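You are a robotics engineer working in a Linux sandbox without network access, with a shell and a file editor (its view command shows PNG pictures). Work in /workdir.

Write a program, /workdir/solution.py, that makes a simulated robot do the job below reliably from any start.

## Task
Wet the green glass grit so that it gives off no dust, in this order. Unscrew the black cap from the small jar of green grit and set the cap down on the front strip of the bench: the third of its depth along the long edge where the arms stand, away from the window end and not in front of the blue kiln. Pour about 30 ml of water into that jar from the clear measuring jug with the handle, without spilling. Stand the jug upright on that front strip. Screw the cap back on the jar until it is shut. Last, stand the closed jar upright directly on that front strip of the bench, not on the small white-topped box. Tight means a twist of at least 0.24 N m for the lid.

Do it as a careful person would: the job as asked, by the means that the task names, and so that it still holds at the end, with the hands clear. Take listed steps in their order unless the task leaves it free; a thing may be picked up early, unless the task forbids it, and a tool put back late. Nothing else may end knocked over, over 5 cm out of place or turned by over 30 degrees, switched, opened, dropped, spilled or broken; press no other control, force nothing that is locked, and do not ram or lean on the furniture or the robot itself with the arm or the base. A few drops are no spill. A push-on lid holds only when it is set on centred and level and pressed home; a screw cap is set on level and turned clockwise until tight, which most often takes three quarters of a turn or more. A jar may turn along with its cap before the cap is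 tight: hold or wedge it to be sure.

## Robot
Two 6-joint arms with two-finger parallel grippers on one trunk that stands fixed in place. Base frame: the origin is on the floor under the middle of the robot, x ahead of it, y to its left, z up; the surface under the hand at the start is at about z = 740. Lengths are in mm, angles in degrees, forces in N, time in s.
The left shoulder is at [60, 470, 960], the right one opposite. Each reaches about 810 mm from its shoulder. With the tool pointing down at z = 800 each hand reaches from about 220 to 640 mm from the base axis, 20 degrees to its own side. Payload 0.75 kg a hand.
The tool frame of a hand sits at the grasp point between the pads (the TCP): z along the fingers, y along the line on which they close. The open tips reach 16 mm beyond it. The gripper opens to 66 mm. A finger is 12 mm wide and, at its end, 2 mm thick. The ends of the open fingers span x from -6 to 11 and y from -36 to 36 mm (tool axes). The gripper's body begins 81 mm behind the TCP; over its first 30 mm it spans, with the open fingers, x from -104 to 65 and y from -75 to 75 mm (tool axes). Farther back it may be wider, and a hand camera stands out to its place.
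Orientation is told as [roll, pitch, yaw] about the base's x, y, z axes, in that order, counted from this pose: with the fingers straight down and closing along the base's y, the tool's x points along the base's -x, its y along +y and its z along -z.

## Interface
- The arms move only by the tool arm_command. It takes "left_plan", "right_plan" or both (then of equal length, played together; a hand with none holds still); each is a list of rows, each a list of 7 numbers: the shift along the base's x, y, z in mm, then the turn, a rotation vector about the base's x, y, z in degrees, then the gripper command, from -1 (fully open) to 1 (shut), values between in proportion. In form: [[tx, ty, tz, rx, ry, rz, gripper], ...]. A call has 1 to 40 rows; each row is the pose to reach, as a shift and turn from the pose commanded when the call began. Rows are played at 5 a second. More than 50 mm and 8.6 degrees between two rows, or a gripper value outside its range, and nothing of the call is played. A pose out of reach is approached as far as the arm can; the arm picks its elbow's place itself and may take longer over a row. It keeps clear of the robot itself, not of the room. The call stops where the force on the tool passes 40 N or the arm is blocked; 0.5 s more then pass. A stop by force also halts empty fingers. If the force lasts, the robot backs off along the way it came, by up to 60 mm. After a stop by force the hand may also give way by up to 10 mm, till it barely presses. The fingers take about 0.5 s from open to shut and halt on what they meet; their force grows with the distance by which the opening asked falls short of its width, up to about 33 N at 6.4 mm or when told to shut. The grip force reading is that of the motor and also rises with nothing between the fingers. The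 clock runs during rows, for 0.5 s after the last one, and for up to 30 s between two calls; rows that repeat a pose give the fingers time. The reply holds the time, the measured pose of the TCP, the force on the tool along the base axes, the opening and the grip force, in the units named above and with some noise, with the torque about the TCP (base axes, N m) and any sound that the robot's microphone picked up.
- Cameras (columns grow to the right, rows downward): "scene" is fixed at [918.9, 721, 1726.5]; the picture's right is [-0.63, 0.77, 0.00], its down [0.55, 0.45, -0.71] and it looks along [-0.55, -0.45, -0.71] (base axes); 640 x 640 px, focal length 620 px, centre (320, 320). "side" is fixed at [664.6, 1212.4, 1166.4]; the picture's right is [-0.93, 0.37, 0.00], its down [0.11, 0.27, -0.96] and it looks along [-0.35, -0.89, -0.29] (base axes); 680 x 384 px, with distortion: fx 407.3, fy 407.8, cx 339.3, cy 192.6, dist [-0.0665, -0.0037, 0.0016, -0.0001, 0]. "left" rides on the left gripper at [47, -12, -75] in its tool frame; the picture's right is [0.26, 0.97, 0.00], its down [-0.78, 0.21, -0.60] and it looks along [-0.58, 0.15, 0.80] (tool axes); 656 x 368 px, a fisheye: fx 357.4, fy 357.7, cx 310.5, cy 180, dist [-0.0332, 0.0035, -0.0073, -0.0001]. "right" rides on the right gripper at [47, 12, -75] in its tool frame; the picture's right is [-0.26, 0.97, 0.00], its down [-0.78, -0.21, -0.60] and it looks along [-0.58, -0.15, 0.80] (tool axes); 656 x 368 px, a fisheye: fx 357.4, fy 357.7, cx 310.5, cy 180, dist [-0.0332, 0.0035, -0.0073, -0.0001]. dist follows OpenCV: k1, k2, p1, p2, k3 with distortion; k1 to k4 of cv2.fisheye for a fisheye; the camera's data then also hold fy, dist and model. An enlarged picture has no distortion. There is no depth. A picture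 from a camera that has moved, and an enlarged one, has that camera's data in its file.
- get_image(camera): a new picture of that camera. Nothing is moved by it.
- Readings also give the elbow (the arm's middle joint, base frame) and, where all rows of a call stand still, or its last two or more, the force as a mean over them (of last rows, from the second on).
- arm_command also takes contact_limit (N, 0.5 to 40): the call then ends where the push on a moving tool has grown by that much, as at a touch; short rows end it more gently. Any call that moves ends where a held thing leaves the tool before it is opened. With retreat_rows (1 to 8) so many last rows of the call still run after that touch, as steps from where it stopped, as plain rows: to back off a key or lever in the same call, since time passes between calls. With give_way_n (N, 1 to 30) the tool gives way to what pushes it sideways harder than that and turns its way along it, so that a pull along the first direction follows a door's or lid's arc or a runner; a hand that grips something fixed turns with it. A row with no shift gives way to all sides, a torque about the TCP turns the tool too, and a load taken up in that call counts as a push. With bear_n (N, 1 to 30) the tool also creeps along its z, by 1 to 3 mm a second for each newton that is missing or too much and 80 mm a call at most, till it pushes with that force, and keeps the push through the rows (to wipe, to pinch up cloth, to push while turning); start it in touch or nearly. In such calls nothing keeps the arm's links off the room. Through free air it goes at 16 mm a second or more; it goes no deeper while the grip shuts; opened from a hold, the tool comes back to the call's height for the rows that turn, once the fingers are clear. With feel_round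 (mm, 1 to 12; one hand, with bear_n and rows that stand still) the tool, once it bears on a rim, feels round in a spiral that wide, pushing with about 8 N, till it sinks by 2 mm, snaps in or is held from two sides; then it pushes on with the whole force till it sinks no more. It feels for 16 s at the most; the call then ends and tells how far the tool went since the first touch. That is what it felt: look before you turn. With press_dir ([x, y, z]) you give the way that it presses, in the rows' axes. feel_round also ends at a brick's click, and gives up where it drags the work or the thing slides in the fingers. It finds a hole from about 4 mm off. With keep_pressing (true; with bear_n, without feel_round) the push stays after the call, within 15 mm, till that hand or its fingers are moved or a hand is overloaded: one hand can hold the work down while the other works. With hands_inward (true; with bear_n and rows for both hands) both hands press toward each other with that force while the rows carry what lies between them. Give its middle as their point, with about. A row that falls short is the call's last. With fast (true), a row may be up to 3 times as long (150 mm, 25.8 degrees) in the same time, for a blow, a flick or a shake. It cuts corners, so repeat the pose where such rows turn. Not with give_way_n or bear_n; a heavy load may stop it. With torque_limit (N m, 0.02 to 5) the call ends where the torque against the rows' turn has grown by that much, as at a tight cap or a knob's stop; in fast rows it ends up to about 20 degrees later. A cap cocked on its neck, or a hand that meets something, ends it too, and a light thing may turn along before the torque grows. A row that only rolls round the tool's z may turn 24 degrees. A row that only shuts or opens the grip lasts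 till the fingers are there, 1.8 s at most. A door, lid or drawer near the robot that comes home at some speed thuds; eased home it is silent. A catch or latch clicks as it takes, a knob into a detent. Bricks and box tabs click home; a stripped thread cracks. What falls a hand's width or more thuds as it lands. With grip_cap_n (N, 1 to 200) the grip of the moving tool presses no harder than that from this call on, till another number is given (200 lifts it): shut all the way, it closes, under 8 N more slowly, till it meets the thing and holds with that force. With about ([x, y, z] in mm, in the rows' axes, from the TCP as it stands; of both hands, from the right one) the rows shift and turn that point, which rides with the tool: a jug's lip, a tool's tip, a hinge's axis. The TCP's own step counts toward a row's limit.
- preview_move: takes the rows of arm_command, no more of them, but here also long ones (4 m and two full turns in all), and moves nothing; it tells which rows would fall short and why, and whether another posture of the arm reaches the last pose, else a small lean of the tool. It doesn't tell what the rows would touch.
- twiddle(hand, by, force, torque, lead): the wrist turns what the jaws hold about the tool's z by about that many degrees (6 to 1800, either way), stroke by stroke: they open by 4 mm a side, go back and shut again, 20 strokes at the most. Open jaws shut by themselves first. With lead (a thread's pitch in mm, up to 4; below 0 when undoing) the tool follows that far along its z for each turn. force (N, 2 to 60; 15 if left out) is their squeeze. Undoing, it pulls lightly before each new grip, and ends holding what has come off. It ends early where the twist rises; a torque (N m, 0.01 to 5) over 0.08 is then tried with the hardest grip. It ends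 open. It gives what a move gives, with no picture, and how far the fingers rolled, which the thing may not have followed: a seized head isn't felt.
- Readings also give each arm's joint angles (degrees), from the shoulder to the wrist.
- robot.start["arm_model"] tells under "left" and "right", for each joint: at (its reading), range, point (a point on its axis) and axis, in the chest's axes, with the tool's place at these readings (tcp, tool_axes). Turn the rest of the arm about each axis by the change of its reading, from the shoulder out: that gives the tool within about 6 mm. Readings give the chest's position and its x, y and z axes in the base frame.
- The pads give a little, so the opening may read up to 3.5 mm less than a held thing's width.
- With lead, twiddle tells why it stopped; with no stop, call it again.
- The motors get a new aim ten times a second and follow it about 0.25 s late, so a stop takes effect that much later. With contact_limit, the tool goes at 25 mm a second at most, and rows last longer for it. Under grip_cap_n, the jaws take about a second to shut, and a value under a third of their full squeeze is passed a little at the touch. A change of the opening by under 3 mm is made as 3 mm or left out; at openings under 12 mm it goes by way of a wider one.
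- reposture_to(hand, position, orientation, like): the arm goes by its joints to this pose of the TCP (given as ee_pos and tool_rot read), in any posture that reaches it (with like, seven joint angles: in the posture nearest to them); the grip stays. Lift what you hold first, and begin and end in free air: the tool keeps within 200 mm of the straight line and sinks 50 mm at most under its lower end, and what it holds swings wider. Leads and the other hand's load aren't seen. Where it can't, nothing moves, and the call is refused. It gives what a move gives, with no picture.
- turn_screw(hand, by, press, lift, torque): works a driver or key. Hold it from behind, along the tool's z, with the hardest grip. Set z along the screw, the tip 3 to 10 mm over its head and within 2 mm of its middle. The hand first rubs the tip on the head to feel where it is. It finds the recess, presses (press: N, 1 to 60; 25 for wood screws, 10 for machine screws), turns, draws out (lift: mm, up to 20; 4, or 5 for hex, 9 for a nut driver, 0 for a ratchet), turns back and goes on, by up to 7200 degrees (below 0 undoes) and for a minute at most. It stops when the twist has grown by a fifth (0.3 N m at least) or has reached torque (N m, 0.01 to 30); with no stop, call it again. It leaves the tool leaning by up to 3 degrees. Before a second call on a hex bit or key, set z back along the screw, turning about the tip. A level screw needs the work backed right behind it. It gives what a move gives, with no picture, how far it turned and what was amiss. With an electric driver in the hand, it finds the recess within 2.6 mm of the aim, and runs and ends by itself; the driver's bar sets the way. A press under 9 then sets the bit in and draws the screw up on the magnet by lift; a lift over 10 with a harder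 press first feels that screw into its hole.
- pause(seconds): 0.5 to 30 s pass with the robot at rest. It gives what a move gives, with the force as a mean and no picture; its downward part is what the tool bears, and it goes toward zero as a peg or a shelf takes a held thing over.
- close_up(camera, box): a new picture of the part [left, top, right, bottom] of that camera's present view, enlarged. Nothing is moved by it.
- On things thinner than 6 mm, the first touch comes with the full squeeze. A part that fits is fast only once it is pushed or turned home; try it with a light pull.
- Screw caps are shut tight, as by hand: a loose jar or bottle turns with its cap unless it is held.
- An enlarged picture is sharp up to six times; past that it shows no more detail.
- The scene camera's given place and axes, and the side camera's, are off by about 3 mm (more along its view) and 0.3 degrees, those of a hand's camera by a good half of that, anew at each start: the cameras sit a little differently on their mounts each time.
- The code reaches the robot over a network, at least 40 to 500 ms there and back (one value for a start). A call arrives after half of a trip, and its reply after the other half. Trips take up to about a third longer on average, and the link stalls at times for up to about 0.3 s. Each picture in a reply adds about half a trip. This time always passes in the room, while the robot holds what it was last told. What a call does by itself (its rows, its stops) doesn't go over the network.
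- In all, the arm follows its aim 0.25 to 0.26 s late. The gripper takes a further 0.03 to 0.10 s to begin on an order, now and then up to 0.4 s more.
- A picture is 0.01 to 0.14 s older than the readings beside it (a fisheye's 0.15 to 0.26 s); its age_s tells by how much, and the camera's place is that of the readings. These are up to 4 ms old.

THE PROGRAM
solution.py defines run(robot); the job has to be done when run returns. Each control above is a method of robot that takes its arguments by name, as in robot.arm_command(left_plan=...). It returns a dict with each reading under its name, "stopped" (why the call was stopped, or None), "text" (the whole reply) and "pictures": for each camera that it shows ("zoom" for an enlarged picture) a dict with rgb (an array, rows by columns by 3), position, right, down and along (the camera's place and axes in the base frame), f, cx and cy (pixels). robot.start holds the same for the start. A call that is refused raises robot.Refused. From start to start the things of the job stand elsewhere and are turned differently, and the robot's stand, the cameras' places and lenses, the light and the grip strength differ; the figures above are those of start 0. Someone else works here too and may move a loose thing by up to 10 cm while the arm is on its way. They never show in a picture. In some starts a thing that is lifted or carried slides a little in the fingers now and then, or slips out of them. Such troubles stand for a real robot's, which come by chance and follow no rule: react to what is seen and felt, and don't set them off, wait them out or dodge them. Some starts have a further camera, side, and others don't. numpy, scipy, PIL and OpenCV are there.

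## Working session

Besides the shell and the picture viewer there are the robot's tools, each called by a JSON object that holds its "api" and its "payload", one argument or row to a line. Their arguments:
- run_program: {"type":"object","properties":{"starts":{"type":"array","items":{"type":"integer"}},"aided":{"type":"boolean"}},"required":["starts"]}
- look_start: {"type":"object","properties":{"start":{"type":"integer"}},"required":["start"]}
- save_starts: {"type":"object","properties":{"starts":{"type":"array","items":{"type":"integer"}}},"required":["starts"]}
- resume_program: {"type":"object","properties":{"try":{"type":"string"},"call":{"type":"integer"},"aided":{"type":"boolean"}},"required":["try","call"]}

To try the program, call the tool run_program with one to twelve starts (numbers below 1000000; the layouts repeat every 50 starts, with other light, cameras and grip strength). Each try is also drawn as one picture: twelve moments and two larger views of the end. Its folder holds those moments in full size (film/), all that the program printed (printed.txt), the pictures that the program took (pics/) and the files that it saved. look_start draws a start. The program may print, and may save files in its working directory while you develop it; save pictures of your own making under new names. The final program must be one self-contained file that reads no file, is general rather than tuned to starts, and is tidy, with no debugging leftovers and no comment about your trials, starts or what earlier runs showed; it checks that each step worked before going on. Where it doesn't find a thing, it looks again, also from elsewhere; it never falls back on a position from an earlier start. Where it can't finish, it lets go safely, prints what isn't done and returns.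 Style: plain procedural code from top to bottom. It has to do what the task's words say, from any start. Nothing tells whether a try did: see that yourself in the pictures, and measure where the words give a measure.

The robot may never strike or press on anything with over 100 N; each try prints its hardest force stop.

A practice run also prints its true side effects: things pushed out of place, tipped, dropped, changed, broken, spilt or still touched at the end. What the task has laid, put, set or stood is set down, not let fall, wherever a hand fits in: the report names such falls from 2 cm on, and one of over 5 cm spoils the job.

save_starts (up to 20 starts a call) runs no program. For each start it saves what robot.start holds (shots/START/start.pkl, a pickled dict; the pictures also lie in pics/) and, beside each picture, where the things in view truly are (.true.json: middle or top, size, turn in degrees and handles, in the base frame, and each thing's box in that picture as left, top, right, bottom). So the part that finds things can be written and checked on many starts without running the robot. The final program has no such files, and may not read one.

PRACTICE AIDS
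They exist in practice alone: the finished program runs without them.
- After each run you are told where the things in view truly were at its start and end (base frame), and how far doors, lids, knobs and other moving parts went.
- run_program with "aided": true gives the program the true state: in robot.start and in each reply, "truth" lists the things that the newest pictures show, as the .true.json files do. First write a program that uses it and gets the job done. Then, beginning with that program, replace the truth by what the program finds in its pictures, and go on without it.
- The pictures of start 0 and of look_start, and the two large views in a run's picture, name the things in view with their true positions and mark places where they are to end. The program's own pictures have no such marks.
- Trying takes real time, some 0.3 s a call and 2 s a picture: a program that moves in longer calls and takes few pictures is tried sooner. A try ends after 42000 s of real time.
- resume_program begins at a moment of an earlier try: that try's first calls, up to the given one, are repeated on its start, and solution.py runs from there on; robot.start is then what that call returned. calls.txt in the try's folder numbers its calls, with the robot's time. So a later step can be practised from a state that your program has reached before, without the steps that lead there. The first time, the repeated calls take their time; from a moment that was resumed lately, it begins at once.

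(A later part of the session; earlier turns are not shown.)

```bash
cd /workdir && wc -l arm.py see.py job.py devt.py && cat arm.py
```

```text
  342 arm.py
  311 see.py
  742 job.py
   76 devt.py
 1471 total
import time

import cv2
import numpy as np
from scipy.optimize import least_squares
from scipy.spatial.transform import Rotation

UP = np.array([0., 0., 1.])
DOWNWARD = np.diag([-1., 1., -1.])
LEVEL = np.eye(3)
JOINTS = [0, 1, 3, 4, 5, 6]
SLACK = np.array([.08, .9, .2, .1, .06, .12])
SHOULDER = {'left': np.array([60., 470., 0.]), 'right': np.array([60., -470., 0.])}
BENCH = 740.
BOX_TOP = BENCH + 66
CAP_SEAT = 64.5
S = {}


class Stuck(Exception):
    """The job cannot go on."""


class Missed(Stuck):
    """A step did not work and is worth another try."""


def turn(vector):
    return cv2.Rodrigues(np.radians(np.array(vector, float)))[0]


def rotvec(matrix):
    return Rotation.from_matrix(matrix).as_rotvec(degrees=True)


def norm(v):
    return float(np.linalg.norm(v))


def wrap(degrees):
    return (degrees + 180) % 360 - 180


def heading(degrees):
    a = np.radians(degrees)
    return np.stack([np.cos(a), np.sin(a), 0 * a], -1)


def bearing(v):
    return float(np.degrees(np.arctan2(v[1], v[0])))


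def course_to(hand, point):
    return bearing(point - SHOULDER[hand])


def at_height(point, z):
    return np.array([point[0], point[1], z], float)


def aim(course, dip, roll=0.):
    """Tool axes whose fingers point along a compass course, dipped below level and rolled."""
    return turn([0, 0, course]) @ turn([0, dip - 90, 0]) @ DOWNWARD @ turn([0, 0, roll])


def forward(hand, q, errors=None):
    """Tool pose at joint angles q; errors are six joint offsets, a tool shift and a base shift."""
    model = S['model'][hand]
    angles = q - model['at'] + (0 if errors is None else errors[:6])
    R, t = np.eye(3), np.zeros(3)
    for axis, angle, point in zip(model['axis'], angles, model['point']):
        step = turn(axis * angle)
        t, R = t + R @ (point - step @ point), R @ step
    P, R = R @ model['tcp'] + t, R @ model['tool']
    return (P, R) if errors is None else (P + R @ errors[6:9] + errors[9:], R)


def joints(hand):
    return np.array(S['now'][hand + '_joint angles'])[JOINTS]


def opening(hand):
    return S['now'][hand + '_opening']


def read_pose(hand):
    now = S['now']
    return (np.array(now[hand + '_ee_pos']),
            Rotation.from_euler('xyz', now[hand + '_tool_rot'], degrees=True).as_matrix() @ DOWNWARD)


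def pose(hand):
    """The read tool pose with the calibration applied."""
    q = joints(hand)
    (P, R), (P0, R0), (P1, R1) = read_pose(hand), forward(hand, q), forward(hand, q, S['errors'][hand])
    return P + P1 - P0, R1 @ R0.T @ R


def inverse(hand, P, R, seed=None):
    """Joint angles nearest to the seed that give this pose, and how far they miss it."""
    low, high = S['model'][hand]['range'].T + np.outer([1, -1], [5, 1.5, 5, 5, 3, 5])
    seed = np.clip(joints(hand) if seed is None else seed, low + .1, high - .1)

    def miss(q):
        p, r = forward(hand, q, S['errors'][hand])
        return np.r_[p - P, 4 * rotvec(r @ R.T)]
    fit = least_squares(miss, seed, bounds=(low, high), xtol=1e-5, max_nfev=40)
    return fit.x, norm(fit.fun)


def call(control, **arguments):
    try:
        reply = getattr(S['robot'], control)(**arguments)
    except S['robot'].Refused as refusal:
        raise Missed(str(refusal))
    if 'left_ee_pos' in reply:
        S['now'] = reply
    S['moved'] |= {hand for hand in SHOULDER if hand + '_plan' in arguments or arguments.get('hand') == hand}
    return reply


def check_hold(hand):
    what, width = S['holds'][hand]
    if what and opening(hand) < width / 3:
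        S['holds'][hand] = None, 0.
        raise Missed('the %s slipped out of the %s hand' % (what, hand))


def sag_of(hand):
    """How far the command has to lead the joints for them to stay where they are."""
    return S['aim'][hand] - joints(hand) - S['slack'][hand]


def follow(hand, path, relax=True, sag=None, **options):
    """Moves through the joint angles of the path, taking up each joint's friction as it reverses."""
    q, slack = joints(hand), S['slack'][hand]
    sag = sag_of(hand) if sag is None else sag
    stations = [(S['aim'][hand], slack)]
    for before, after in zip([q] + list(path), path):
        slack = np.clip(slack + 8 * (after - before), -SLACK, SLACK)
        last, goal = stations[-1][0], after + sag + slack
        (P0, R0), (P1, R1) = forward(hand, last), forward(hand, goal)
        n = int(max(norm(P1 - P0) / 46, norm(rotvec(R1 @ R0.T)) / 8.2)) + 1
        stations += [(last + (goal - last) * k / n, slack) for k in range(1, n + 1)]
    stations = stations[1:] + [stations[-1], (path[-1] + sag, 0 * slack)] * relax
    while stations:
        (P0, R0), rows, played = forward(hand, S['aim'][hand]), [], [S['aim'][hand]]
        while stations and len(rows) < 40 and (not rows or norm(rows[-1][3:6]) < 165):
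            goal, slack = stations.pop(0)
            P, R = forward(hand, goal)
            rows.append([*map(float, P - P0), *map(float, rotvec(R @ R0.T)), S['grip'][hand]])
            played.append(goal)
        reply = call('arm_command', **{hand + '_plan': rows}, **options)
        S['aim'][hand], S['slack'][hand] = goal, slack
        if 'measured one' in reply['text']:
            S['aim'][hand], S['slack'][hand] = joints(hand), np.zeros(6)
        elif reply['stopped']:
            way = np.concatenate([np.linspace(a, b, 9) for a, b in zip(played, played[1:])])
            P, R = read_pose(hand)
            S['aim'][hand] = min(way, key=lambda q: norm(forward(hand, q)[0] - P) + norm(rotvec(forward(hand, q)[1] @ R.T)))
            S['slack'][hand] = np.zeros(6)
        elif 'out of reach' in reply['text']:
            S['aim'][hand], stations = joints(hand) + sag + S['slack'][hand], []
        check_hold(hand)
        if reply['stopped']:
            break
    return reply['stopped']


def eased(n):
    """Fractions of a move that starts and ends gently and takes n rows at full speed."""
    speed = np.ones(n) if n < 3 else np.r_[.3, .7, np.ones(n - 2), .7, .3]
    return np.cumsum(speed) / speed.sum()


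def through(hand, poses):
    """Joint path through the poses."""
    path = [joints(hand)]
    for P, R in poses:
        q, miss = inverse(hand, P, R, path[-1])
        if miss > 6:
            raise Missed('the %s arm cannot reach %s' % (hand, np.round(P)))
        path.append(q)
    return path[1:]


def move(hand, P, R, step=30., swing=6., within=None, **options):
    """Moves the tool along a straight line; with within, corrects until it is that near."""
    for _ in range(4):
        P0, R0 = forward(hand, joints(hand), S['errors'][hand])
        P1 = P + P0 - pose(hand)[0]
        twist = rotvec(R @ R0.T)
        n = int(max(norm(P1 - P0) / step, norm(twist) / swing)) + 1
        path = through(hand, [(P0 + (P1 - P0) * s, turn(twist * s) @ R0) for s in eased(n)])
        stopped = follow(hand, path, **options)
        if stopped or within is None or norm((pose(hand)[0] - P) * [1, 1, .5]) < within:
            break
    return stopped


def shift(hand, by, **options):
    P, R = pose(hand)
    return move(hand, P + by, R, **options)


def travel(hand, q, step=40., swing=7.5):
    """Moves all joints evenly to q."""
    q0 = joints(hand)
    poses = [forward(hand, q0 + (q - q0) * s) for s in np.linspace(0, 1, 11)]
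    pace = max(max(norm(a[0] - b[0]) / step, norm(rotvec(a[1] @ b[1].T)) / swing) for a, b in zip(poses, poses[1:]))
    return follow(hand, [q0 + (q - q0) * s for s in eased(int(10 * pace) + 1)])


def reposture(hand, q):
    """Goes to q by the joints, also where the wrist has to bend the other way."""
    P, R = forward(hand, q)
    orientation = Rotation.from_matrix(R @ DOWNWARD).as_euler('xyz', degrees=True)
    try:
        reply = call('reposture_to', hand=hand, position=P.tolist(), orientation=orientation.tolist(),
                     like=np.insert(q, 2, 0).tolist())
    except Missed:
        print('   REFUSED', q - joints(hand))  # dev
        if q[4] * joints(hand)[4] < 0:
            raise
        return travel(hand, q)
    S['aim'][hand] = joints(hand) if reply['stopped'] else q
    S['slack'][hand] = np.clip(S['aim'][hand] - joints(hand), -SLACK, SLACK)
    check_hold(hand)
    return reply['stopped']


def roll(hand, angle, rise=0., step=8., **options):
    """Turns the last joint alone (clockwise from above is positive), rising as a thread would."""
    q, (P, R) = joints(hand), forward(hand, joints(hand), S['errors'][hand])
    change = inverse(hand, P + rise * UP, R)[0] - q + np.eye(6)[5] * angle
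    n = int(abs(angle) / step) + 1
    return follow(hand, [q + change * k / n for k in range(1, n + 1)], **options)


def fingers(hand, width, rows=3):
    S['grip'][hand] = float(np.clip(1 - width / 33, -1, 1))
    call('arm_command', **{hand + '_plan': [[0, 0, 0, 0, 0, 0, S['grip'][hand]]] * rows})
    return opening(hand)


def begin(robot):
    start = robot.start
    S.clear()
    S.update(robot=robot, now=start, view=dict(start['pictures']), model={}, mount={}, errors={}, sights={},
             grip={}, aim={}, slack={}, gape={}, holds={}, moved=set(), shut=True)
    chest = np.array(start['chest position'])
    for hand, model in start['arm_model'].items():
        axis = np.array(model['axis'])[JOINTS]
        S['model'][hand] = dict(axis=axis / np.linalg.norm(axis, axis=1)[:, None], at=np.array(model['at'])[JOINTS],
                                point=np.array(model['point'])[JOINTS] + chest, tcp=model['tcp'] + chest,
                                range=np.array(model['range'])[JOINTS],
                                tool=Rotation.from_matrix(np.array(model['tool_axes']).T).as_matrix())
        picture, (P, R) = start['pictures'][hand], read_pose(hand)
        S['mount'][hand] = (R.T @ (picture['position'] - P), camera_axes(picture) @ R)
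        S['errors'][hand], S['sights'][hand], S['grip'][hand] = np.zeros(12), [], -1.
        S['aim'][hand], S['slack'][hand] = inverse(hand, P, DOWNWARD)[0], np.zeros(6)
        S['gape'][hand], S['holds'][hand] = 66, (None, 0.)


def camera_axes(picture):
    return np.array([picture['right'], picture['down'], picture['along']])


def project(picture, points):
    d = (points - picture['position']) @ camera_axes(picture).T
    x, y, z = d[..., 0], d[..., 1], d[..., 2]
    if picture.get('model') == 'fisheye':
        r, k = np.hypot(x, y) + 1e-9, picture['dist']
        t = np.minimum(np.arctan2(r, z), 1.4)
        scale = t * (1 + k[0] * t ** 2 + k[1] * t ** 4 + k[2] * t ** 6 + k[3] * t ** 8) / r
    else:
        scale = 1 / np.maximum(z, 1.)
    return np.stack([picture['cx'] + picture['f'] * x * scale,
                     picture['cy'] + picture.get('fy', picture['f']) * y * scale], -1)


def sample(image, uv):
    flat = uv.reshape(-1, 2).astype(np.float32) - .5
    grid = np.resize(flat, (len(flat) // 1024 + 1, 1024, 2))
    values = cv2.remap(image, grid, None, cv2.INTER_LINEAR, borderMode=cv2.BORDER_REPLICATE)
    return values.reshape((-1,) + image.shape[2:])[:len(flat)].reshape(uv.shape[:-1] + image.shape[2:])


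def inside(picture, uv, margin=3):
    return ((uv > margin) & (uv < np.array(picture['rgb'].shape[1::-1]) - margin)).all(-1)


def shifted(picture, by, R, about):
    return dict(picture, position=about + by + R @ (picture['position'] - about),
                **{axis: R @ picture[axis] for axis in ('right', 'down', 'along')})


def corrected(camera, picture):
    if camera not in S['model']:
        return picture
    (P0, R0), (P1, R1) = read_pose(camera), pose(camera)
    return shifted(picture, P1 - P0, R1 @ R0.T, P0)


def settle(camera):
    """A picture is older than its readings, so a hand that has just moved has to stand for a moment."""
    if camera in S['moved']:
        time.sleep(.4)
        S['moved'].clear()


def look(camera):
    settle(camera)
    S['view'][camera] = corrected(camera, call('get_image', camera=camera)['pictures'][camera])
    return S['view'][camera]


def zoom(camera, point, radius):
    """An enlarged picture of what lies within the radius of the point."""
    settle(camera)
    view = S['view'][camera]
    if camera in S['model']:
        (P, R), (place, axes) = pose(camera), S['mount'][camera]
        view = dict(view, position=P + R @ place, **dict(zip(('right', 'down', 'along'), axes @ R.T)))
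    size = np.array(view['rgb'].shape[1::-1])
    half = radius * view['f'] / norm(point - view['position'])
    middle = np.clip(project(view, point), 10, size - 10)
    box = np.r_[np.maximum(middle - half, 0), np.minimum(middle + half, size)]
    return corrected(camera, call('close_up', camera=camera, box=box.tolist())['pictures']['zoom'])


def centre(hand, beyond, goal, within):
    """Brings the point so far beyond the grasp point to the goal by the waist, the wrist's pitch and, for the height, the elbow."""
    for _ in range(6):
        q, (P, R) = joints(hand), pose(hand)
        miss = goal - P - beyond * R[:, 2]
        n = 2 if abs(miss[2]) < 1.5 else 3
        if n == 2 and norm(miss[:2]) < within:
            return
        steps = np.eye(6)[[0, 4, 2][:n]]
        places = [p + beyond * r[:, 2] for p, r in (forward(hand, q + step) for step in (0, *steps))]
        follow(hand, [q + np.linalg.solve((places[1:] - places[0])[:, :n].T, miss[:n]) @ steps], relax=False)
```

```bash
cd /workdir && cat see.py
```

```text
from arm import *

WALL = np.arange(2, 42, .2)
GRIT = 23.
REVERSE = np.array([1, 1, 1, -1, -1, -1])
GREEN = np.float32([-1, 2, -1])
NOT_BLACK = np.float32([-.5, 2, -.5])


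def edge_field(picture, blur, sided):
    """For each pixel, how clearly an edge runs through it: a vector at twice its angle or, if sided, along it."""
    key = ('field', blur, sided)
    if key not in picture:
        shade = cv2.GaussianBlur(np.log(picture['rgb'].astype(np.float32) + 15), (0, 0), .9)
        gx, gy = cv2.Sobel(shade, -1, 1, 0), cv2.Sobel(shade, -1, 0, 1)
        if sided:
            gx, gy = gx @ NOT_BLACK, gy @ NOT_BLACK
            field = np.dstack([gy, -gx]) / np.sqrt(gx ** 2 + gy ** 2 + .3)[..., None]
        else:
            xx, yy, xy = (gx * gx).sum(2), (gy * gy).sum(2), (gx * gy).sum(2)
            field = np.dstack([yy - xx, -2 * xy]) / (xx + yy + 5 * np.median(xx + yy) + 1e-6)[..., None]
        picture[key] = cv2.GaussianBlur(field, (0, 0), blur)
    return picture[key]


def support(picture, points, tangents, slop, sided=False):
    """How well the picture shows an edge along each tangent, give or take slop millimetres; if sided, dark on its left."""
    distance = norm(points.reshape(-1, 3).mean(0) - picture['position'])
    blur = float(np.clip(round(slop * picture['f'] / distance), 1, 6))
    uv = project(picture, points)
    t = project(picture, points + .3 * tangents) - uv
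    u, v = np.moveaxis(t / (np.linalg.norm(t, axis=-1, keepdims=True) + 1e-9), -1, 0)
    u, v = (u, v) if sided else (u * u - v * v, 2 * u * v)
    field = sample(edge_field(picture, blur, sided), uv)
    return (field[..., 0] * u + field[..., 1] * v) * inside(picture, uv)


def arc(radius, z, first=0., last=355., n=72):
    a = np.linspace(first, last, n)
    return np.c_[radius * heading(a) + z * UP, heading(a + 90)]


def line(start, end, n):
    start, end = np.array(start, float), np.array(end, float)
    return np.c_[np.linspace(start, end, n), np.tile((end - start) / norm(end - start), (n, 1))]


def visible_half(eye, radius):
    """The bearings between which an upright cylinder's wall faces the eye."""
    half = np.degrees(np.arccos(min(radius / max(norm(eye[:2]), 1e-3), 1)))
    return bearing(eye) - half, bearing(eye) + half


def cap_outline(eye):
    first, last = visible_half(eye, 22)
    return np.r_[arc(21.9, 12.5, last, first + 360, 50), arc(21.9, 12.3, first, last, 14), arc(22.1, .3, first, last, 30)]


def skirt_outline(eye):
    """What the hand at the jar sees of a cap just over it, each edge with its dark side on the left."""
    first, last = visible_half(eye, 22)
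    left, right = (line(22.1 * heading(a) + UP, 22.1 * heading(a) + 11 * UP, 10) for a in (first, last))
    return np.r_[arc(22.1, .3, first, last, 50), arc(22, 11.5, first, last, 30) * REVERSE, left * REVERSE, right]


def collar_outline(eye):
    first, last = visible_half(eye, 22)
    return np.r_[arc(22, 60, first, last, 30), arc(22, 61, last, first + 360, 30), arc(19, 61.2, first, last, 20),
                 arc(19, 60, last + 20, first + 340, 20)]


def near_collar_outline(eye):
    """The near half of the jar's dark collar, each edge with its dark side on the left."""
    first, last = visible_half(eye, 22)
    return np.r_[arc(22, 60, first - 10, last + 10, 50), arc(19, 61.2, first, last, 30) * REVERSE]


def jar_body_outline(eye):
    sides = [line(26 * heading(a) + 6 * UP, 26 * heading(a) + 44 * UP, 8) for a in visible_half(eye, 26)]
    return np.concatenate(sides + [arc(25, .5, *visible_half(eye, 26), 14)])


def open_jar_outline(eye):
    return np.r_[collar_outline(eye), jar_body_outline(eye)]


def shut_jar_outline(eye):
    return np.r_[cap_outline(eye - CAP_SEAT * UP) + np.r_[CAP_SEAT * UP, 0, 0, 0], collar_outline(eye)[:30],
                 jar_body_outline(eye)]


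def curve(points):
    tangents = np.gradient(points, axis=0)
    return np.c_[points, tangents / np.linalg.norm(tangents, axis=1)[:, None]]


def jug_wall(z):
    return 50.3 + z * 9.7 / 145


def jug_body_outline(eye):
    """The jug's rim, sides and foot, as they look however it is turned."""
    sides = []
    for k in (0, 1):
        foot, top = (jug_wall(z) * heading(visible_half(eye, 50.3 + 9.7 / 145 * eye[2])[k]) + z * UP for z in (8, 130))
        sides.append(line(foot, top, 16))
    return np.concatenate([arc(59.3, 144.3, n=60), arc(49.8, 1, *visible_half(eye, 50), 14)] + sides)


def jug_outline(eye):
    """The jug in its own frame: z up from the foot, x toward the handle."""
    phi = np.r_[np.arange(-180, -40, 7.), np.arange(-40, 40, 3.), np.arange(40, 180, 7.)]
    rim = curve((59.3 + 11.7 * np.exp(-(phi / 16.5) ** 2))[:, None] * heading(180 + phi) + 144.3 * UP)
    marks = [arc(jug_wall(z), z, -110, -104, 3) for z in (120.5, 107.3, 94, 80, 65.7, 50.7)]
    spine = np.r_[line([95, 0, 34], [95, 0, 116], 16), line([66, 0, 131.5], [84, 0, 131.5], 4)]
    across = np.cross(spine[:, 3:], spine[:, :3] - eye) * [5.5, 11, 5.5]
    across = np.c_[across / np.linalg.norm(across, axis=1)[:, None] * [5.5, 11, 5.5], 0 * across]
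    return np.concatenate([rim, jug_body_outline(eye)[60:], spine + across, spine - across] + marks)


def fit(pictures, outline, P, R, spread, sided=False):
    """Pose near (P, R) at which the outline best matches the pictures' edges, and the match from 0 to 1."""
    random, spread = np.random.default_rng(0), np.array(spread, float)
    mean, cov = np.zeros(6), np.diag(spread ** 2)
    for slop in (spread[:3].max() / 2.5, 0):
        shapes = [outline((picture['position'] - P - mean[:3]) @ turn(mean[3:]) @ R) for picture in pictures]
        for count in (600, 300, 200, 200, 150, 150, 150, 150):
            x = random.multivariate_normal(mean, cov, count) * (spread > 0)
            axes = (Rotation.from_rotvec(x[:, 3:], degrees=True).as_matrix() @ R).transpose(0, 2, 1)
            score = np.mean([support(picture, shape[:, :3] @ axes + P + x[:, None, :3], shape[:, 3:] @ axes, slop, sided).mean(1)
                             for picture, shape in zip(pictures, shapes)], 0)
            score -= (np.maximum(abs(x) / (spread + 1e-9) - 2.5, 0) ** 2).sum(1)
            best = x[np.argsort(-score)[:16]]
            cov = .75 * (best - mean).T @ (best - mean) / 16 + .15 * cov
            mean = best.mean(0)
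        cov = 6 * cov + np.diag((spread * .03) ** 2)
    return P + mean[:3], turn(mean[3:]) @ R, float(score.max())


def scan(picture, outline, around, reach, step):
    """The likeliest places of an upright thing on a level grid around a point."""
    ticks = np.arange(-reach, reach + 1, step)
    grid = around + np.stack(np.meshgrid(ticks, ticks, [0.]), -1)[:, :, 0]
    score = np.zeros(grid.shape[:2])
    for i in range(0, len(ticks), 12):
        for j in range(0, len(ticks), 12):
            tile = grid[i:i + 12, j:j + 12]
            shape = outline(picture['position'] - tile.mean((0, 1)))
            score[i:i + 12, j:j + 12] = support(picture, tile[:, :, None] + shape[:, :3], shape[:, 3:], step / 2).mean(-1)
    peaks = score == cv2.dilate(score, np.ones((7, 7)))
    return grid[peaks][np.argsort(-score[peaks])[:4]]


def locate(picture, outline, around, reach):
    """Place, axes and match of an upright thing near a point."""
    found = []
    if outline is jug_outline:
        for P in scan(picture, jug_body_outline, around, reach, 4.):
            P = fit([picture], jug_body_outline, P, LEVEL, [3, 3, 3, 0, 0, 0])[0]
            turns = [turn(yaw * UP) for yaw in range(0, 360, 4)]
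            R = max(turns, key=lambda R: match_at(picture, outline, P, R, 1.5))
            found.append(fit([picture], outline, P, R, [2, 2, 2, 0, 0, 2]))
    else:
        found = [fit([picture], outline, P, LEVEL, [2, 2, 1.5, 0, 0, 0]) for P in scan(picture, outline, around, reach, 2.5)]
    return max(found, key=lambda f: f[2])


def match_at(picture, outline, P, R, slop=0.):
    shape = outline((picture['position'] - P) @ R)
    return float(support(picture, shape[:, :3] @ R.T + P, shape[:, 3:] @ R.T, slop).mean())


def box_outline(box):
    """Points along the edges of the box's white top, and the outward direction at each."""
    t = np.linspace(-.92, .92, 24)
    points = [[55 * s, 85 * a, 0] for s in (1, -1) for a in t] + [[55 * a, 85 * s, 0] for s in (1, -1) for a in t]
    outward = np.repeat([[1., 0, 0], [-1, 0, 0], [0, 1, 0], [0, -1, 0]], len(t), 0)
    R = turn([0, 0, box[2]])
    return np.array(points) @ R.T + at_height(box, BOX_TOP), outward @ R.T


def box_top_outline(eye):
    points, outward = box_outline(np.zeros(3))
    return np.c_[points, np.cross(UP, outward)]


def find_box(picture):
    """Middle and turn of the white top that has something green on it, or None."""
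    grid = np.stack(np.meshgrid(np.arange(120, 680, 2.), np.arange(-480, 320, 2.), [BOX_TOP]), -1)[:, :, 0]
    white = np.log(sample(picture['rgb'].min(2).astype(np.float32), project(picture, grid)) + 20)
    r, g, b = np.moveaxis(sample(picture['rgb'].astype(np.float32), project(picture, grid + 15 * UP)) + 10, 2, 0)
    green = cv2.dilate(cv2.blur(np.clip(4 * (g / np.maximum(r, b) - 1.08), 0, 1), (15, 15)), np.ones((25, 25)))
    weight = (.4 + np.minimum(2 * green, .6)) * inside(picture, project(picture, grid))
    found = []
    for yaw in range(-90, 90, 5):
        points, outward = box_outline([0, 0, yaw])
        kernel = np.zeros((121, 121), np.float32)
        for side in (-1, 1):
            u, v = np.round((points + 5 * side * outward)[:, :2] / 2 + 60).astype(int).T
            kernel[v, u] = -side / len(points)
        score = cv2.filter2D(white, -1, kernel) * weight
        found.append((score.max(), yaw, *grid.reshape(-1, 3)[score.argmax(), :2]))
    score, yaw, x, y = max(found)
    if score < .3:
        return None
    P, R, _ = fit([picture], box_top_outline, np.array([x, y, 0]), turn(yaw * UP), [1.5, 1.5, 0, 0, 0, 1.5])
    return np.array([P[0], P[1], bearing(R[:, 0])])


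def fit_box(picture, camera, x, prior):
    """Refines x until camera(x) shows the box's top where the picture does; None if too little of it is seen."""
    points, outward = box_outline(S['box'])
    white = picture['rgb'].min(2).astype(np.float32)
    for reach in (14, 7, 3, 2):
        view = camera(x)
        uv = project(view, points)
        along = project(view, points + np.cross(UP, outward)) - uv
        n = along[:, ::-1] * [1, -1] / (np.linalg.norm(along, axis=1)[:, None] + 1e-9)
        n *= np.sign(((project(view, points + outward) - uv) * n).sum(1))[:, None]
        s = np.arange(-reach, reach + .01, .25)
        far, near, past, beyond = (sample(white, uv[:, None] + n[:, None] * (s + d)[:, None]) for d in (-3, -.8, .8, 2.5))
        level = np.percentile(sample(white, project(view, points - 6 * outward)), 80)
        drop = (near - past) * (far > .72 * level) * (beyond < .93 * far)
        edge = uv + n * s[drop.argmax(1)][:, None]
        good = (drop.max(1) > .06 * level) & inside(picture, edge)

        def miss(x):
            return ((project(camera(x), points) - edge) * n).sum(1)[good]
        x = least_squares(lambda x: np.r_[miss(x), prior * x], x, loss='cauchy', f_scale=reach / 4).x
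    good[good] = abs(miss(x)) < .8
    print('   box', np.round(x, 1), good.reshape(4, -1).sum(1))  # dev
    return x if good.reshape(4, -1).sum(1).min() >= 7 and good.sum() >= 50 else None


def sight_box(hand):
    """Measures the hand's true pose from the box in its picture and refits the arm's calibration."""
    picture, tcp = look(hand), pose(hand)[0]
    spread = 4 if S['sights'][hand] else 12
    points, outward = box_outline(S['box'])
    soft = cv2.GaussianBlur(picture['rgb'].min(2).astype(np.float32), (0, 0), 2)
    offsets = np.arange(-spread, spread + .1, .75) * picture['f'] / 57.3
    shifts = np.stack(np.meshgrid(offsets, offsets), -1).reshape(-1, 1, 2)
    best, seen = -np.inf, None
    for angle in np.arange(-spread, spread + .1, 2.):
        view = shifted(picture, 0, turn(angle * picture['along']), picture['position'])
        score = np.minimum(sample(soft, project(view, points - 5 * outward) + shifts)
                           - sample(soft, project(view, points + 5 * outward) + shifts), 80).mean(1)
        if score.max() > best:
            best, seen = score.max(), project(view, points) + shifts[score.argmax()]

    def camera(x):
        return shifted(picture, x[:3], turn(x[3:]), tcp)
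    prior = np.repeat([.02, .03], 3)
    x = least_squares(lambda x: np.r_[(project(camera(x), points) - seen).ravel() * .05, 3 * prior * x], np.zeros(6)).x
    x = fit_box(picture, camera, x, prior)
    if x is None or norm(x[:3]) > (14 if S['sights'][hand] else 50):
        return False
    P, R = forward(hand, joints(hand), S['errors'][hand])
    S['sights'][hand] = S['sights'][hand][-5:] + [(joints(hand), P + x[:3], turn(x[3:]) @ R)]

    def miss(errors):
        terms = []
        for q, P, R in S['sights'][hand]:
            p, r = forward(hand, q, errors)
            terms.append(np.r_[(p - P) / 2, rotvec(r @ R.T) / .4])
        return np.concatenate(terms[:-1] + [4 * terms[-1], errors / [.7, .7, .7, 3, 2, 5, 4, 4, 4, 10, 10, 4]])
    S['errors'][hand] = least_squares(miss, S['errors'][hand]).x
    return True


def across(picture, point, change):
    """The part of a point's shift that the picture can tell, which is that across the line of sight."""
    sight = point - picture['position']
    return change - sight * (change @ sight) / (sight @ sight)


def unrolled(picture, foot):
    """The logarithm of the colours on the jar's near wall, in rows at the heights WALL."""
    points = foot + 23.5 * heading(bearing(picture['position'] - foot) + np.arange(-50, 50, .5)) + WALL[:, None, None] * UP
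    return sample(np.log(cv2.GaussianBlur(picture['rgb'].astype(np.float32), (0, 0), 1.2) + 8), project(picture, points))


def register(before, now):
    """The second image shifted onto the first, and how alike they are."""
    scores = cv2.matchTemplate(now @ GREEN, (before @ GREEN)[8:-8, 8:-8], cv2.TM_CCOEFF_NORMED)
    _, alike, _, peak = cv2.minMaxLoc(cv2.resize(scores, None, fx=5, fy=5, interpolation=cv2.INTER_CUBIC))
    u, v = 8 - (np.array(peak) - 2) / 5
    return cv2.warpAffine(now, np.float32([[1, 0, u], [0, 1, v]]), now.shape[1::-1], borderMode=cv2.BORDER_REPLICATE), alike


def water_line(before, now, least):
    """The height of the water: grit pales under it, most of all at its edge, and over the grit it shows as a bright band."""
    green = before @ GREEN - np.percentile((before @ GREEN)[WALL < GRIT], 10)
    weight = np.clip(green, 0, .5) ** 2 * (WALL < GRIT)[:, None]
    paled = (np.clip((before - now) @ GREEN / np.maximum(green, .15), -.1, .7) * weight).sum(1) / (weight.sum(1) + 2)
    score = paled + .03 * np.cumsum((np.clip(paled, 0, .28) - .16) * (WALL > least)) - (WALL < least - 1)
    level = max(WALL[score.argmax()], least) if paled[score.argmax()] > .25 else least
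    if level < GRIT - 3:
        return level
    lighter = cv2.blur((now - before).mean(2), (1, 5))
    over = WALL[:-20] - GRIT
    band = (np.median(lighter[:-20] - lighter[20:], 1) - .008 * over) * (over > 0)
    return max(WALL[band.argmax()] - 1, level) if band.max() > .06 else level


def slit(picture, foot):
    """How clearly light shows between the jar's collar and a cap that is nearly down."""
    points = foot + 22 * heading(bearing(picture['position'] - foot) + np.arange(-40, 40, 1.5))
    shade = np.log(picture['rgb'].astype(np.float32) + 15) @ NOT_BLACK
    rows = sample(shade, project(picture, points + np.arange(59.5, 72, .25)[:, None, None] * UP))
    return float(np.clip(np.minimum(rows[10:-10] - rows[:-20], rows[10:-10] - rows[20:]), -.1, .5).mean(1).max())
```

```bash
cd /workdir && sed -n 1,380p job.py
```

```text
from see import *
from devt import checkpoint  # dev

SPOUT = np.array([-68., 0., 132.5])
PIVOT = np.array([-20., 0., 120.])
MOUTH = 74.5
TOP_GRIP = 19.5
RIM_GRIP = 128.
STROKE = 90.
JAR_FLOOR = 2.4
DOSE = 30.
SAFE_TILT = 55.
SETBACK = 23.5
CLEARANCE = 2.5
LOOKS = {'jar': (38, 70, .45), 'cap': (7, 50, .5), 'jug': (75, 150, .36)}


def outline_of(name):
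    return {'jar': shut_jar_outline if S['shut'] else open_jar_outline, 'cap': cap_outline, 'jug': jug_outline}[name]


def examine(camera, name, around, reach=15, leeway=0.):
    """Place and axes of a thing from a close look round a point, or None."""
    middle, radius, least = LOOKS[name]
    P, R, match = locate(zoom(camera, around + middle * UP, radius), outline_of(name), around, reach)
    print('   examine', camera, name, P, P - around, round(bearing(R[:, 0])), round(match, 2))  # dev
    return (P, R) if match > least - leeway else None


def search(camera, name, around):
    """Looks closely at whatever resembles the thing on the bench or the box round a point."""
    wide = look(camera) if camera in SHOULDER else zoom(camera, around + 60 * UP, 260)
    outline = jug_body_outline if name == 'jug' else outline_of(name)
    levels = [BENCH] if name == 'jug' else sorted([BENCH, BOX_TOP], key=lambda z: abs(z - around[2]))
    for z in levels:
        for P in scan(wide, outline, at_height(around, z), 170, 3.)[:3]:
            found = examine(camera, name, P)
            if found:
                return found


def overhead(hand, point, spin=0.):
    """Fingers down at the point, leaning outward where the arm would not reach otherwise."""
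    return aim(course_to(hand, point), 90 - max(norm((point - SHOULDER[hand])[:2]) - 555, 0) / 3, spin)


def rise(hand):
    """Lifts the hand over everything that stands on the front strip."""
    P, R = pose(hand)
    for z in {'left': (1000, 960), 'right': (940, 910)}[hand]:
        if P[2] < z - 25 and inverse(hand, at_height(P, z), R)[1] < 2:
            return move(hand, at_height(P, z), R, step=40, relax=False)


def go(hand, P, R, like):
    rise(hand)
    reposture(hand, inverse(hand, P, R, np.array(like, float))[0])


def hover(hand, point, z, back=0., spin=0.):
    place = at_height(point, z) - back * heading(course_to(hand, point))
    go(hand, place, overhead(hand, place, spin), [joints(hand)[0], 10, 90, 0, 70, spin if hand == 'right' else -spin])


def find(hand, name, expected=True):
    """Looks down at a thing, from other viewpoints too, until it is found; returns its axes."""
    gape(hand, 66)
    for back, aside in ((140, 0), (190, 90), (190, -90), (70, 0)):
        around = S[name]
        hover(hand, around + aside * heading(course_to(hand, around) + 90), BENCH + 325, back)
        found = expected and examine(hand, name, around, 25) or search(hand, name, around)
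        if found:
            S[name] = at_height(found[0], min(BENCH, BOX_TOP, key=lambda z: abs(z - found[0][2])))
            return found[1]
        expected = search('scene', name, around)
        if expected:
            S[name] = expected[0]
    raise Stuck('the %s is nowhere to be seen' % name)


def grip(hand, what, least, most):
    width = fingers(hand, 0, 5)
    if not least < width < most:
        raise Missed('the %s hand did not get hold of the %s' % (hand, what))
    S['holds'][hand] = what, width


def withdraw(hand):
    """Opens the fingers as far as they were before, and backs off along them."""
    S['holds'][hand] = None, 0.
    if opening(hand) < S['gape'][hand] - 3:
        fingers(hand, S['gape'][hand])
    P, R = pose(hand)
    for back in (65, 45):
        if P[2] < 930 and inverse(hand, P - back * R[:, 2] + 10 * UP, R)[1] < 5:
            return move(hand, P - back * R[:, 2] + 10 * UP, R, step=22)


def gape(hand, width):
    S['gape'][hand] = width
    if abs(opening(hand) - width) > 3:
        fingers(hand, width, 1)


def lower(hand, P, R, short, **options):
    """Goes down toward P until a touch; False if it stays far short. Friction can feel like a touch, so it tries again."""
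    for _ in range(3):
        if not move(hand, P, R, **options) or pose(hand)[0][2] < P[2] + short:
            return True
    return False


def set_down(hand, P, R):
    """Lowers what the hand holds until it stands, which is expected with the tool at P."""
    move(hand, P + 24 * UP, R, relax=False)
    lower(hand, P - 10 * UP, R, 19, step=4, contact_limit=8)
    withdraw(hand)


def calibrate(hand, back, z):
    box = at_height(S['box'], BOX_TOP)
    for further, aside in ((0, 0), (-30, 50), (30, -50), (-60, 0)):
        hover(hand, box + aside * heading(course_to(hand, box) + 90), z, back + further)
        if sight_box(hand):
            return
        if S['sights'][hand]:
            moved = find_box(S['view'][hand])
            S['box'] = S['box'] if moved is None else moved
    raise Stuck('the %s hand cannot make out the box' % hand)


def survey():
    for camera in ('scene', 'scene', 'right', 'left'):
        S['box'] = find_box(look(camera))
        if S['box'] is not None:
            break
    else:
        raise Missed('the box with the jar is nowhere to be seen')
    box = at_height(S['box'], BOX_TOP)
    x = box[0] + 55
    S.update(level=JAR_FLOOR, poured=0., tilt=66., jar=box, jug=at_height(box + [0, 285, 0], BENCH), park=at_height(box + [10, -165, 0], BENCH),
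             stand=np.array([x, max(box[1] + 265, 470 - np.sqrt(max(490 ** 2 - (x - 60) ** 2, 0))), BENCH]))
    calibrate('right', 120, 1056)
    calibrate('left', 240, 1080)


def confirm_jug(hand):
    """Checks, by this hand's camera or else the fixed one, that the jug has not been moved."""
    for camera in (hand, 'scene'):
        found = examine(camera, 'jug', S['jug'], leeway=.06)
        if found and norm((found[0] - S['jug'])[:2]) < 16:
            return
    raise Missed('the jug was not where it had been seen')


def turn_jug(wanted):
    """Takes the jug by its rim and stands it on its place with the handle the wanted way."""
    foot, handle, options = S['jug'], S['handle'], []
    short = wrap(wanted - handle)
    for side in (50, 90, 130, -50, -90, -130):
        for swing in (short, short - 360 * np.sign(short), 0):
            for flip in (90, -90):
                A, B = (P + 58 * heading(a + side) + RIM_GRIP * UP for P, a in ((foot, handle), (S['stand'], handle + swing)))
                spin = wrap(course_to('left', A) - handle - side - flip)
                end = spin - swing + course_to('left', B) - course_to('left', A)
                far = max(norm((P - SHOULDER['left'])[:2]) for P in (A, B))
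                cost = 9 * max(abs(spin), abs(end), 160) + 3 * max(far, 520) + .3 * abs(swing) + .1 * abs(spin)
                options.append((cost + 300 * (abs(wrap(short - swing)) > 8), A, B, spin, swing))
    _, A, B, spin, swing = min(options, key=lambda option: option[0])
    print('   rim', A, B, spin, swing)  # dev
    gape('left', 44)
    hover('left', A, A[2] + 90, spin=spin)
    R = overhead('left', A, spin)
    move('left', A + 50 * UP, R, within=8, relax=False)
    confirm_jug('left')
    if not lower('left', A, R, 8, step=5, contact_limit=15):
        raise Missed('a finger met the jug')
    grip('left', 'rim', 1.5, 9)
    shift('left', 32 * UP, step=12)
    upright, above = aim(course_to('left', A), 90, spin), S['stand'] + 28 * UP
    move('left', above + A - foot, upright, step=25)
    turns = [turn(swing * s * UP) for s in eased(int(abs(swing) / 7.5) + 1)]
    follow('left', through('left', [(above + T @ (A - foot), T @ upright) for T in turns]))
    S['jug'] = S['stand']
    set_down('left', B, turns[-1] @ upright)


def ready_jug():
    """Sees to it that the jug stands clear of the jar, with its handle where the left hand can take it."""
    wanted = course_to('left', S['stand']) + 102
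    for _ in range(4):
        S['handle'] = bearing(find('left', 'jug', 'handle' in S)[:, 0])
        if norm(S['jug'] - S['stand']) < 25 and abs(wrap(S['handle'] - wanted)) < 10:
            return
        turn_jug(wanted)
    raise Stuck('the jug does not come to stand where its handle can be taken')


def take_top(name, spin):
    """Grips the loose cap, or the jar by its top, from above with the right hand."""
    part = 'cap' if name == 'cap' or S['shut'] else 'jar'
    below = CAP_SEAT * UP * (name == 'jar')
    gape('right', 66)
    hover('right', S[name], (S[name] + below)[2] + 105, spin=spin)
    for _ in range(4):
        top, R = S[name] + below, overhead('right', S[name], spin)
        move('right', top + 52 * UP, R, relax=False)
        found = examine('right', part, top if part == 'cap' else S[name])
        if not found:
            withdraw('right')
            find('right', name)
            raise Missed('the %s was not where it had been seen' % name)
        top = found[0] + below * (part == 'jar')
        S[name] = at_height(top, S[name][2])
        if norm((top - pose('right')[0])[:2]) < 6:
            break
    move('right', top + TOP_GRIP * UP, R, step=10, within=2)
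    S['sag'] = sag_of('right')
    grip('right', name, *((39, 46) if part == 'cap' else (33, 46)))


def carry_jar(goal):
    """Stands the jar, whose top the right hand holds, at the goal."""
    P, height = pose('right')[0], pose('right')[0][2] - S['jar'][2]
    R = overhead('right', goal, joints('right')[5])
    shift('right', (BOX_TOP + height + 36 - P[2]) * UP, step=12)
    move('right', at_height(goal, BOX_TOP + height + 30), R, step=25)
    S['jar'] = goal
    set_down('right', goal + height * UP, R)


def centre_jar():
    """Puts the jar back on the middle of the box, where the left hand has room to hold it."""
    calibrate('right', 120, 1056)
    find('right', 'jar')
    if norm(S['jar'] - at_height(S['box'], BOX_TOP)) > 12:
        take_top('jar', 0)
        carry_jar(at_height(S['box'], BOX_TOP))


def jar_pose(back, up):
    R = aim(course_to('left', S['jar']) + 11, 20, 180)
    return S['jar'] + (38 + up) * UP - (3 + back) * R[:, 2], R


def hold_jar():
    """Grips the jar from the side with the left hand."""
    gape('left', 66)
    go('left', *jar_pose(90, 120), [66, 25, 90, 70, -22, 115])
    sight_box('left')
    for back, up in ((90, 120), (60, 12)):
        if up < 100:
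            move('left', *jar_pose(back, up), relax=False)
        found = examine('left', 'jar', S['jar'], leeway=.08 * (up < 100))
        if not found or norm(found[0] - at_height(S['box'], BOX_TOP)) > 16:
            withdraw('left')
            calibrate('left', 240, 1080)
            centre_jar()
            raise Missed('the jar was not in the middle of the box')
        S['jar'] = at_height(found[0], BOX_TOP)
    move('left', *jar_pose(38, 0), within=3, relax=False)
    move('left', *jar_pose(0, 0), step=12, within=3)
    grip('left', 'jar', 46, 54)


def look_at_collar(spread):
    """A picture from the hand that holds the jar, which also tells where the jar now is."""
    picture = look('left')
    foot, _, match = fit([picture], near_collar_outline, S['jar'], LEVEL, [spread, spread, .8, 0, 0, 0], sided=True)
    print('   collar', foot, foot - S['jar'], round(match, 2))  # dev
    if match > .46:
        S['jar'] = foot
    return picture


def cap_gap(guess, spread):
    """Where the cap's lower rim is, measured from the jar's foot, or None."""
    picture = look_at_collar(min(spread, 2))
    for widen in (1, 2):
        rim, _, match = fit([picture], skirt_outline, S['jar'] + guess, LEVEL,
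                            widen * np.array([spread, spread, 1.2, 0, 0, 0]), sided=True)
        print('   gap', rim - S['jar'], 'guess', guess, round(match, 2))  # dev
        if match > .38:
            S['pairing'] = joints('right'), read_pose('right')[0] - rim
            return rim - S['jar']


def disagreement():
    """How far the right arm's idea of a place on the level lay from the left one's when they last met at the jar."""
    q, offset = S['pairing']
    return at_height(offset + forward('right', q, S['errors']['right'])[0] - forward('right', q)[0], 0)


def clear_spin():
    """The right hand's spin from which a clockwise stroke keeps its fingers off the left hand's camera."""
    passing = course_to('right', S['jar']) + 90 - bearing(-pose('left')[1][:, 2])
    return wrap(2 * passing) / 2 - 90 - STROKE / 2


def unload():
    """Takes back whatever push the right hand has built up on the cap."""
    follow('right', [joints('right')], sag=S['sag'])


def regrip(spin, place):
    """Lets go of the cap on the jar, turns the wrist to this angle and grips the cap again at the place."""
    unload()
    S['holds']['right'] = None, 0.
    fingers('right', 51)
    roll('right', spin - joints('right')[5])
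    centre('right', 0, place, 2)
    grip('right', 'jar', 39, 46)


def unscrew():
    """Undoes the cap stroke by stroke until it can be lifted off the neck."""
    hold_jar()
    take_top('jar', clear_spin() + STROKE)
    start, spin = pose('right')[0], joints('right')[5]
    roll('right', -16, step=2, relax=False)
    roll('right', 16 - STROKE, rise=1)
    for strokes in ((1, 2, 3), (3, 3), (3, 3)):
        for done in strokes:
            regrip(spin, start + .7 * done * UP)
            roll('right', -STROKE, rise=1)
        P, R = pose('right')
        move('right', P + 14 * UP, R, step=4)
        gap = cap_gap(pose('right')[0] - start + CAP_SEAT * UP, 2.5)
        if gap is not None and gap[2] > 70.5:
            S['shut'], S['cap'] = False, S['jar']
            S['holds']['right'] = 'cap', opening('right')
            return
        move('right', P, R, step=4)
    unload()
    raise Missed('the cap did not come off')


def park_cap():
    spin = joints('right')[5]
    shift('right', (940 - pose('right')[0][2]) * UP)
    R = overhead('right', S['park'], spin)
    move('right', at_height(S['park'], 930), R)
    S['cap'] = S['park']
    set_down('right', S['park'] + TOP_GRIP * UP, R)


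def cap_on_jar():
    """Whether the cap is on the jar, where it may also have fallen from the fingers."""
    if not S['shut']:
        gape('right', 66)
        hover('right', S['jar'], BENCH + 325, 140)
        picture = zoom('right', S['jar'] + 38 * UP, 70)
        capped, bare = (locate(picture, outline, S['jar'], 20)[2] for outline in (shut_jar_outline, open_jar_outline))
        print('   capped', capped, bare)  # dev
        S['shut'] = capped > max(bare - .15, .45)
    return S['shut']


def open_jar():
    if cap_on_jar():
        unscrew()
    else:
        find('right', 'cap')
        take_top('cap', 0)
    park_cap()
    withdraw('left')
    found = examine('right', 'cap', S['park'])
    if not found:
        raise Missed('the cap does not lie where it was set down')
    S['cap'] = at_height(found[0], BENCH)


def pour_course():
    """The compass course from the jar to the jug along which one wrist joint does nearly all the tipping."""
    return course_to('left', S['jar']) + 112


def watch(view):
    """Points the right hand's camera at the jar."""
    course, dip, up, back, like = {'high': (115, 66, 185, 165, [10, 25, 100, 45, 70, -125.]),
```

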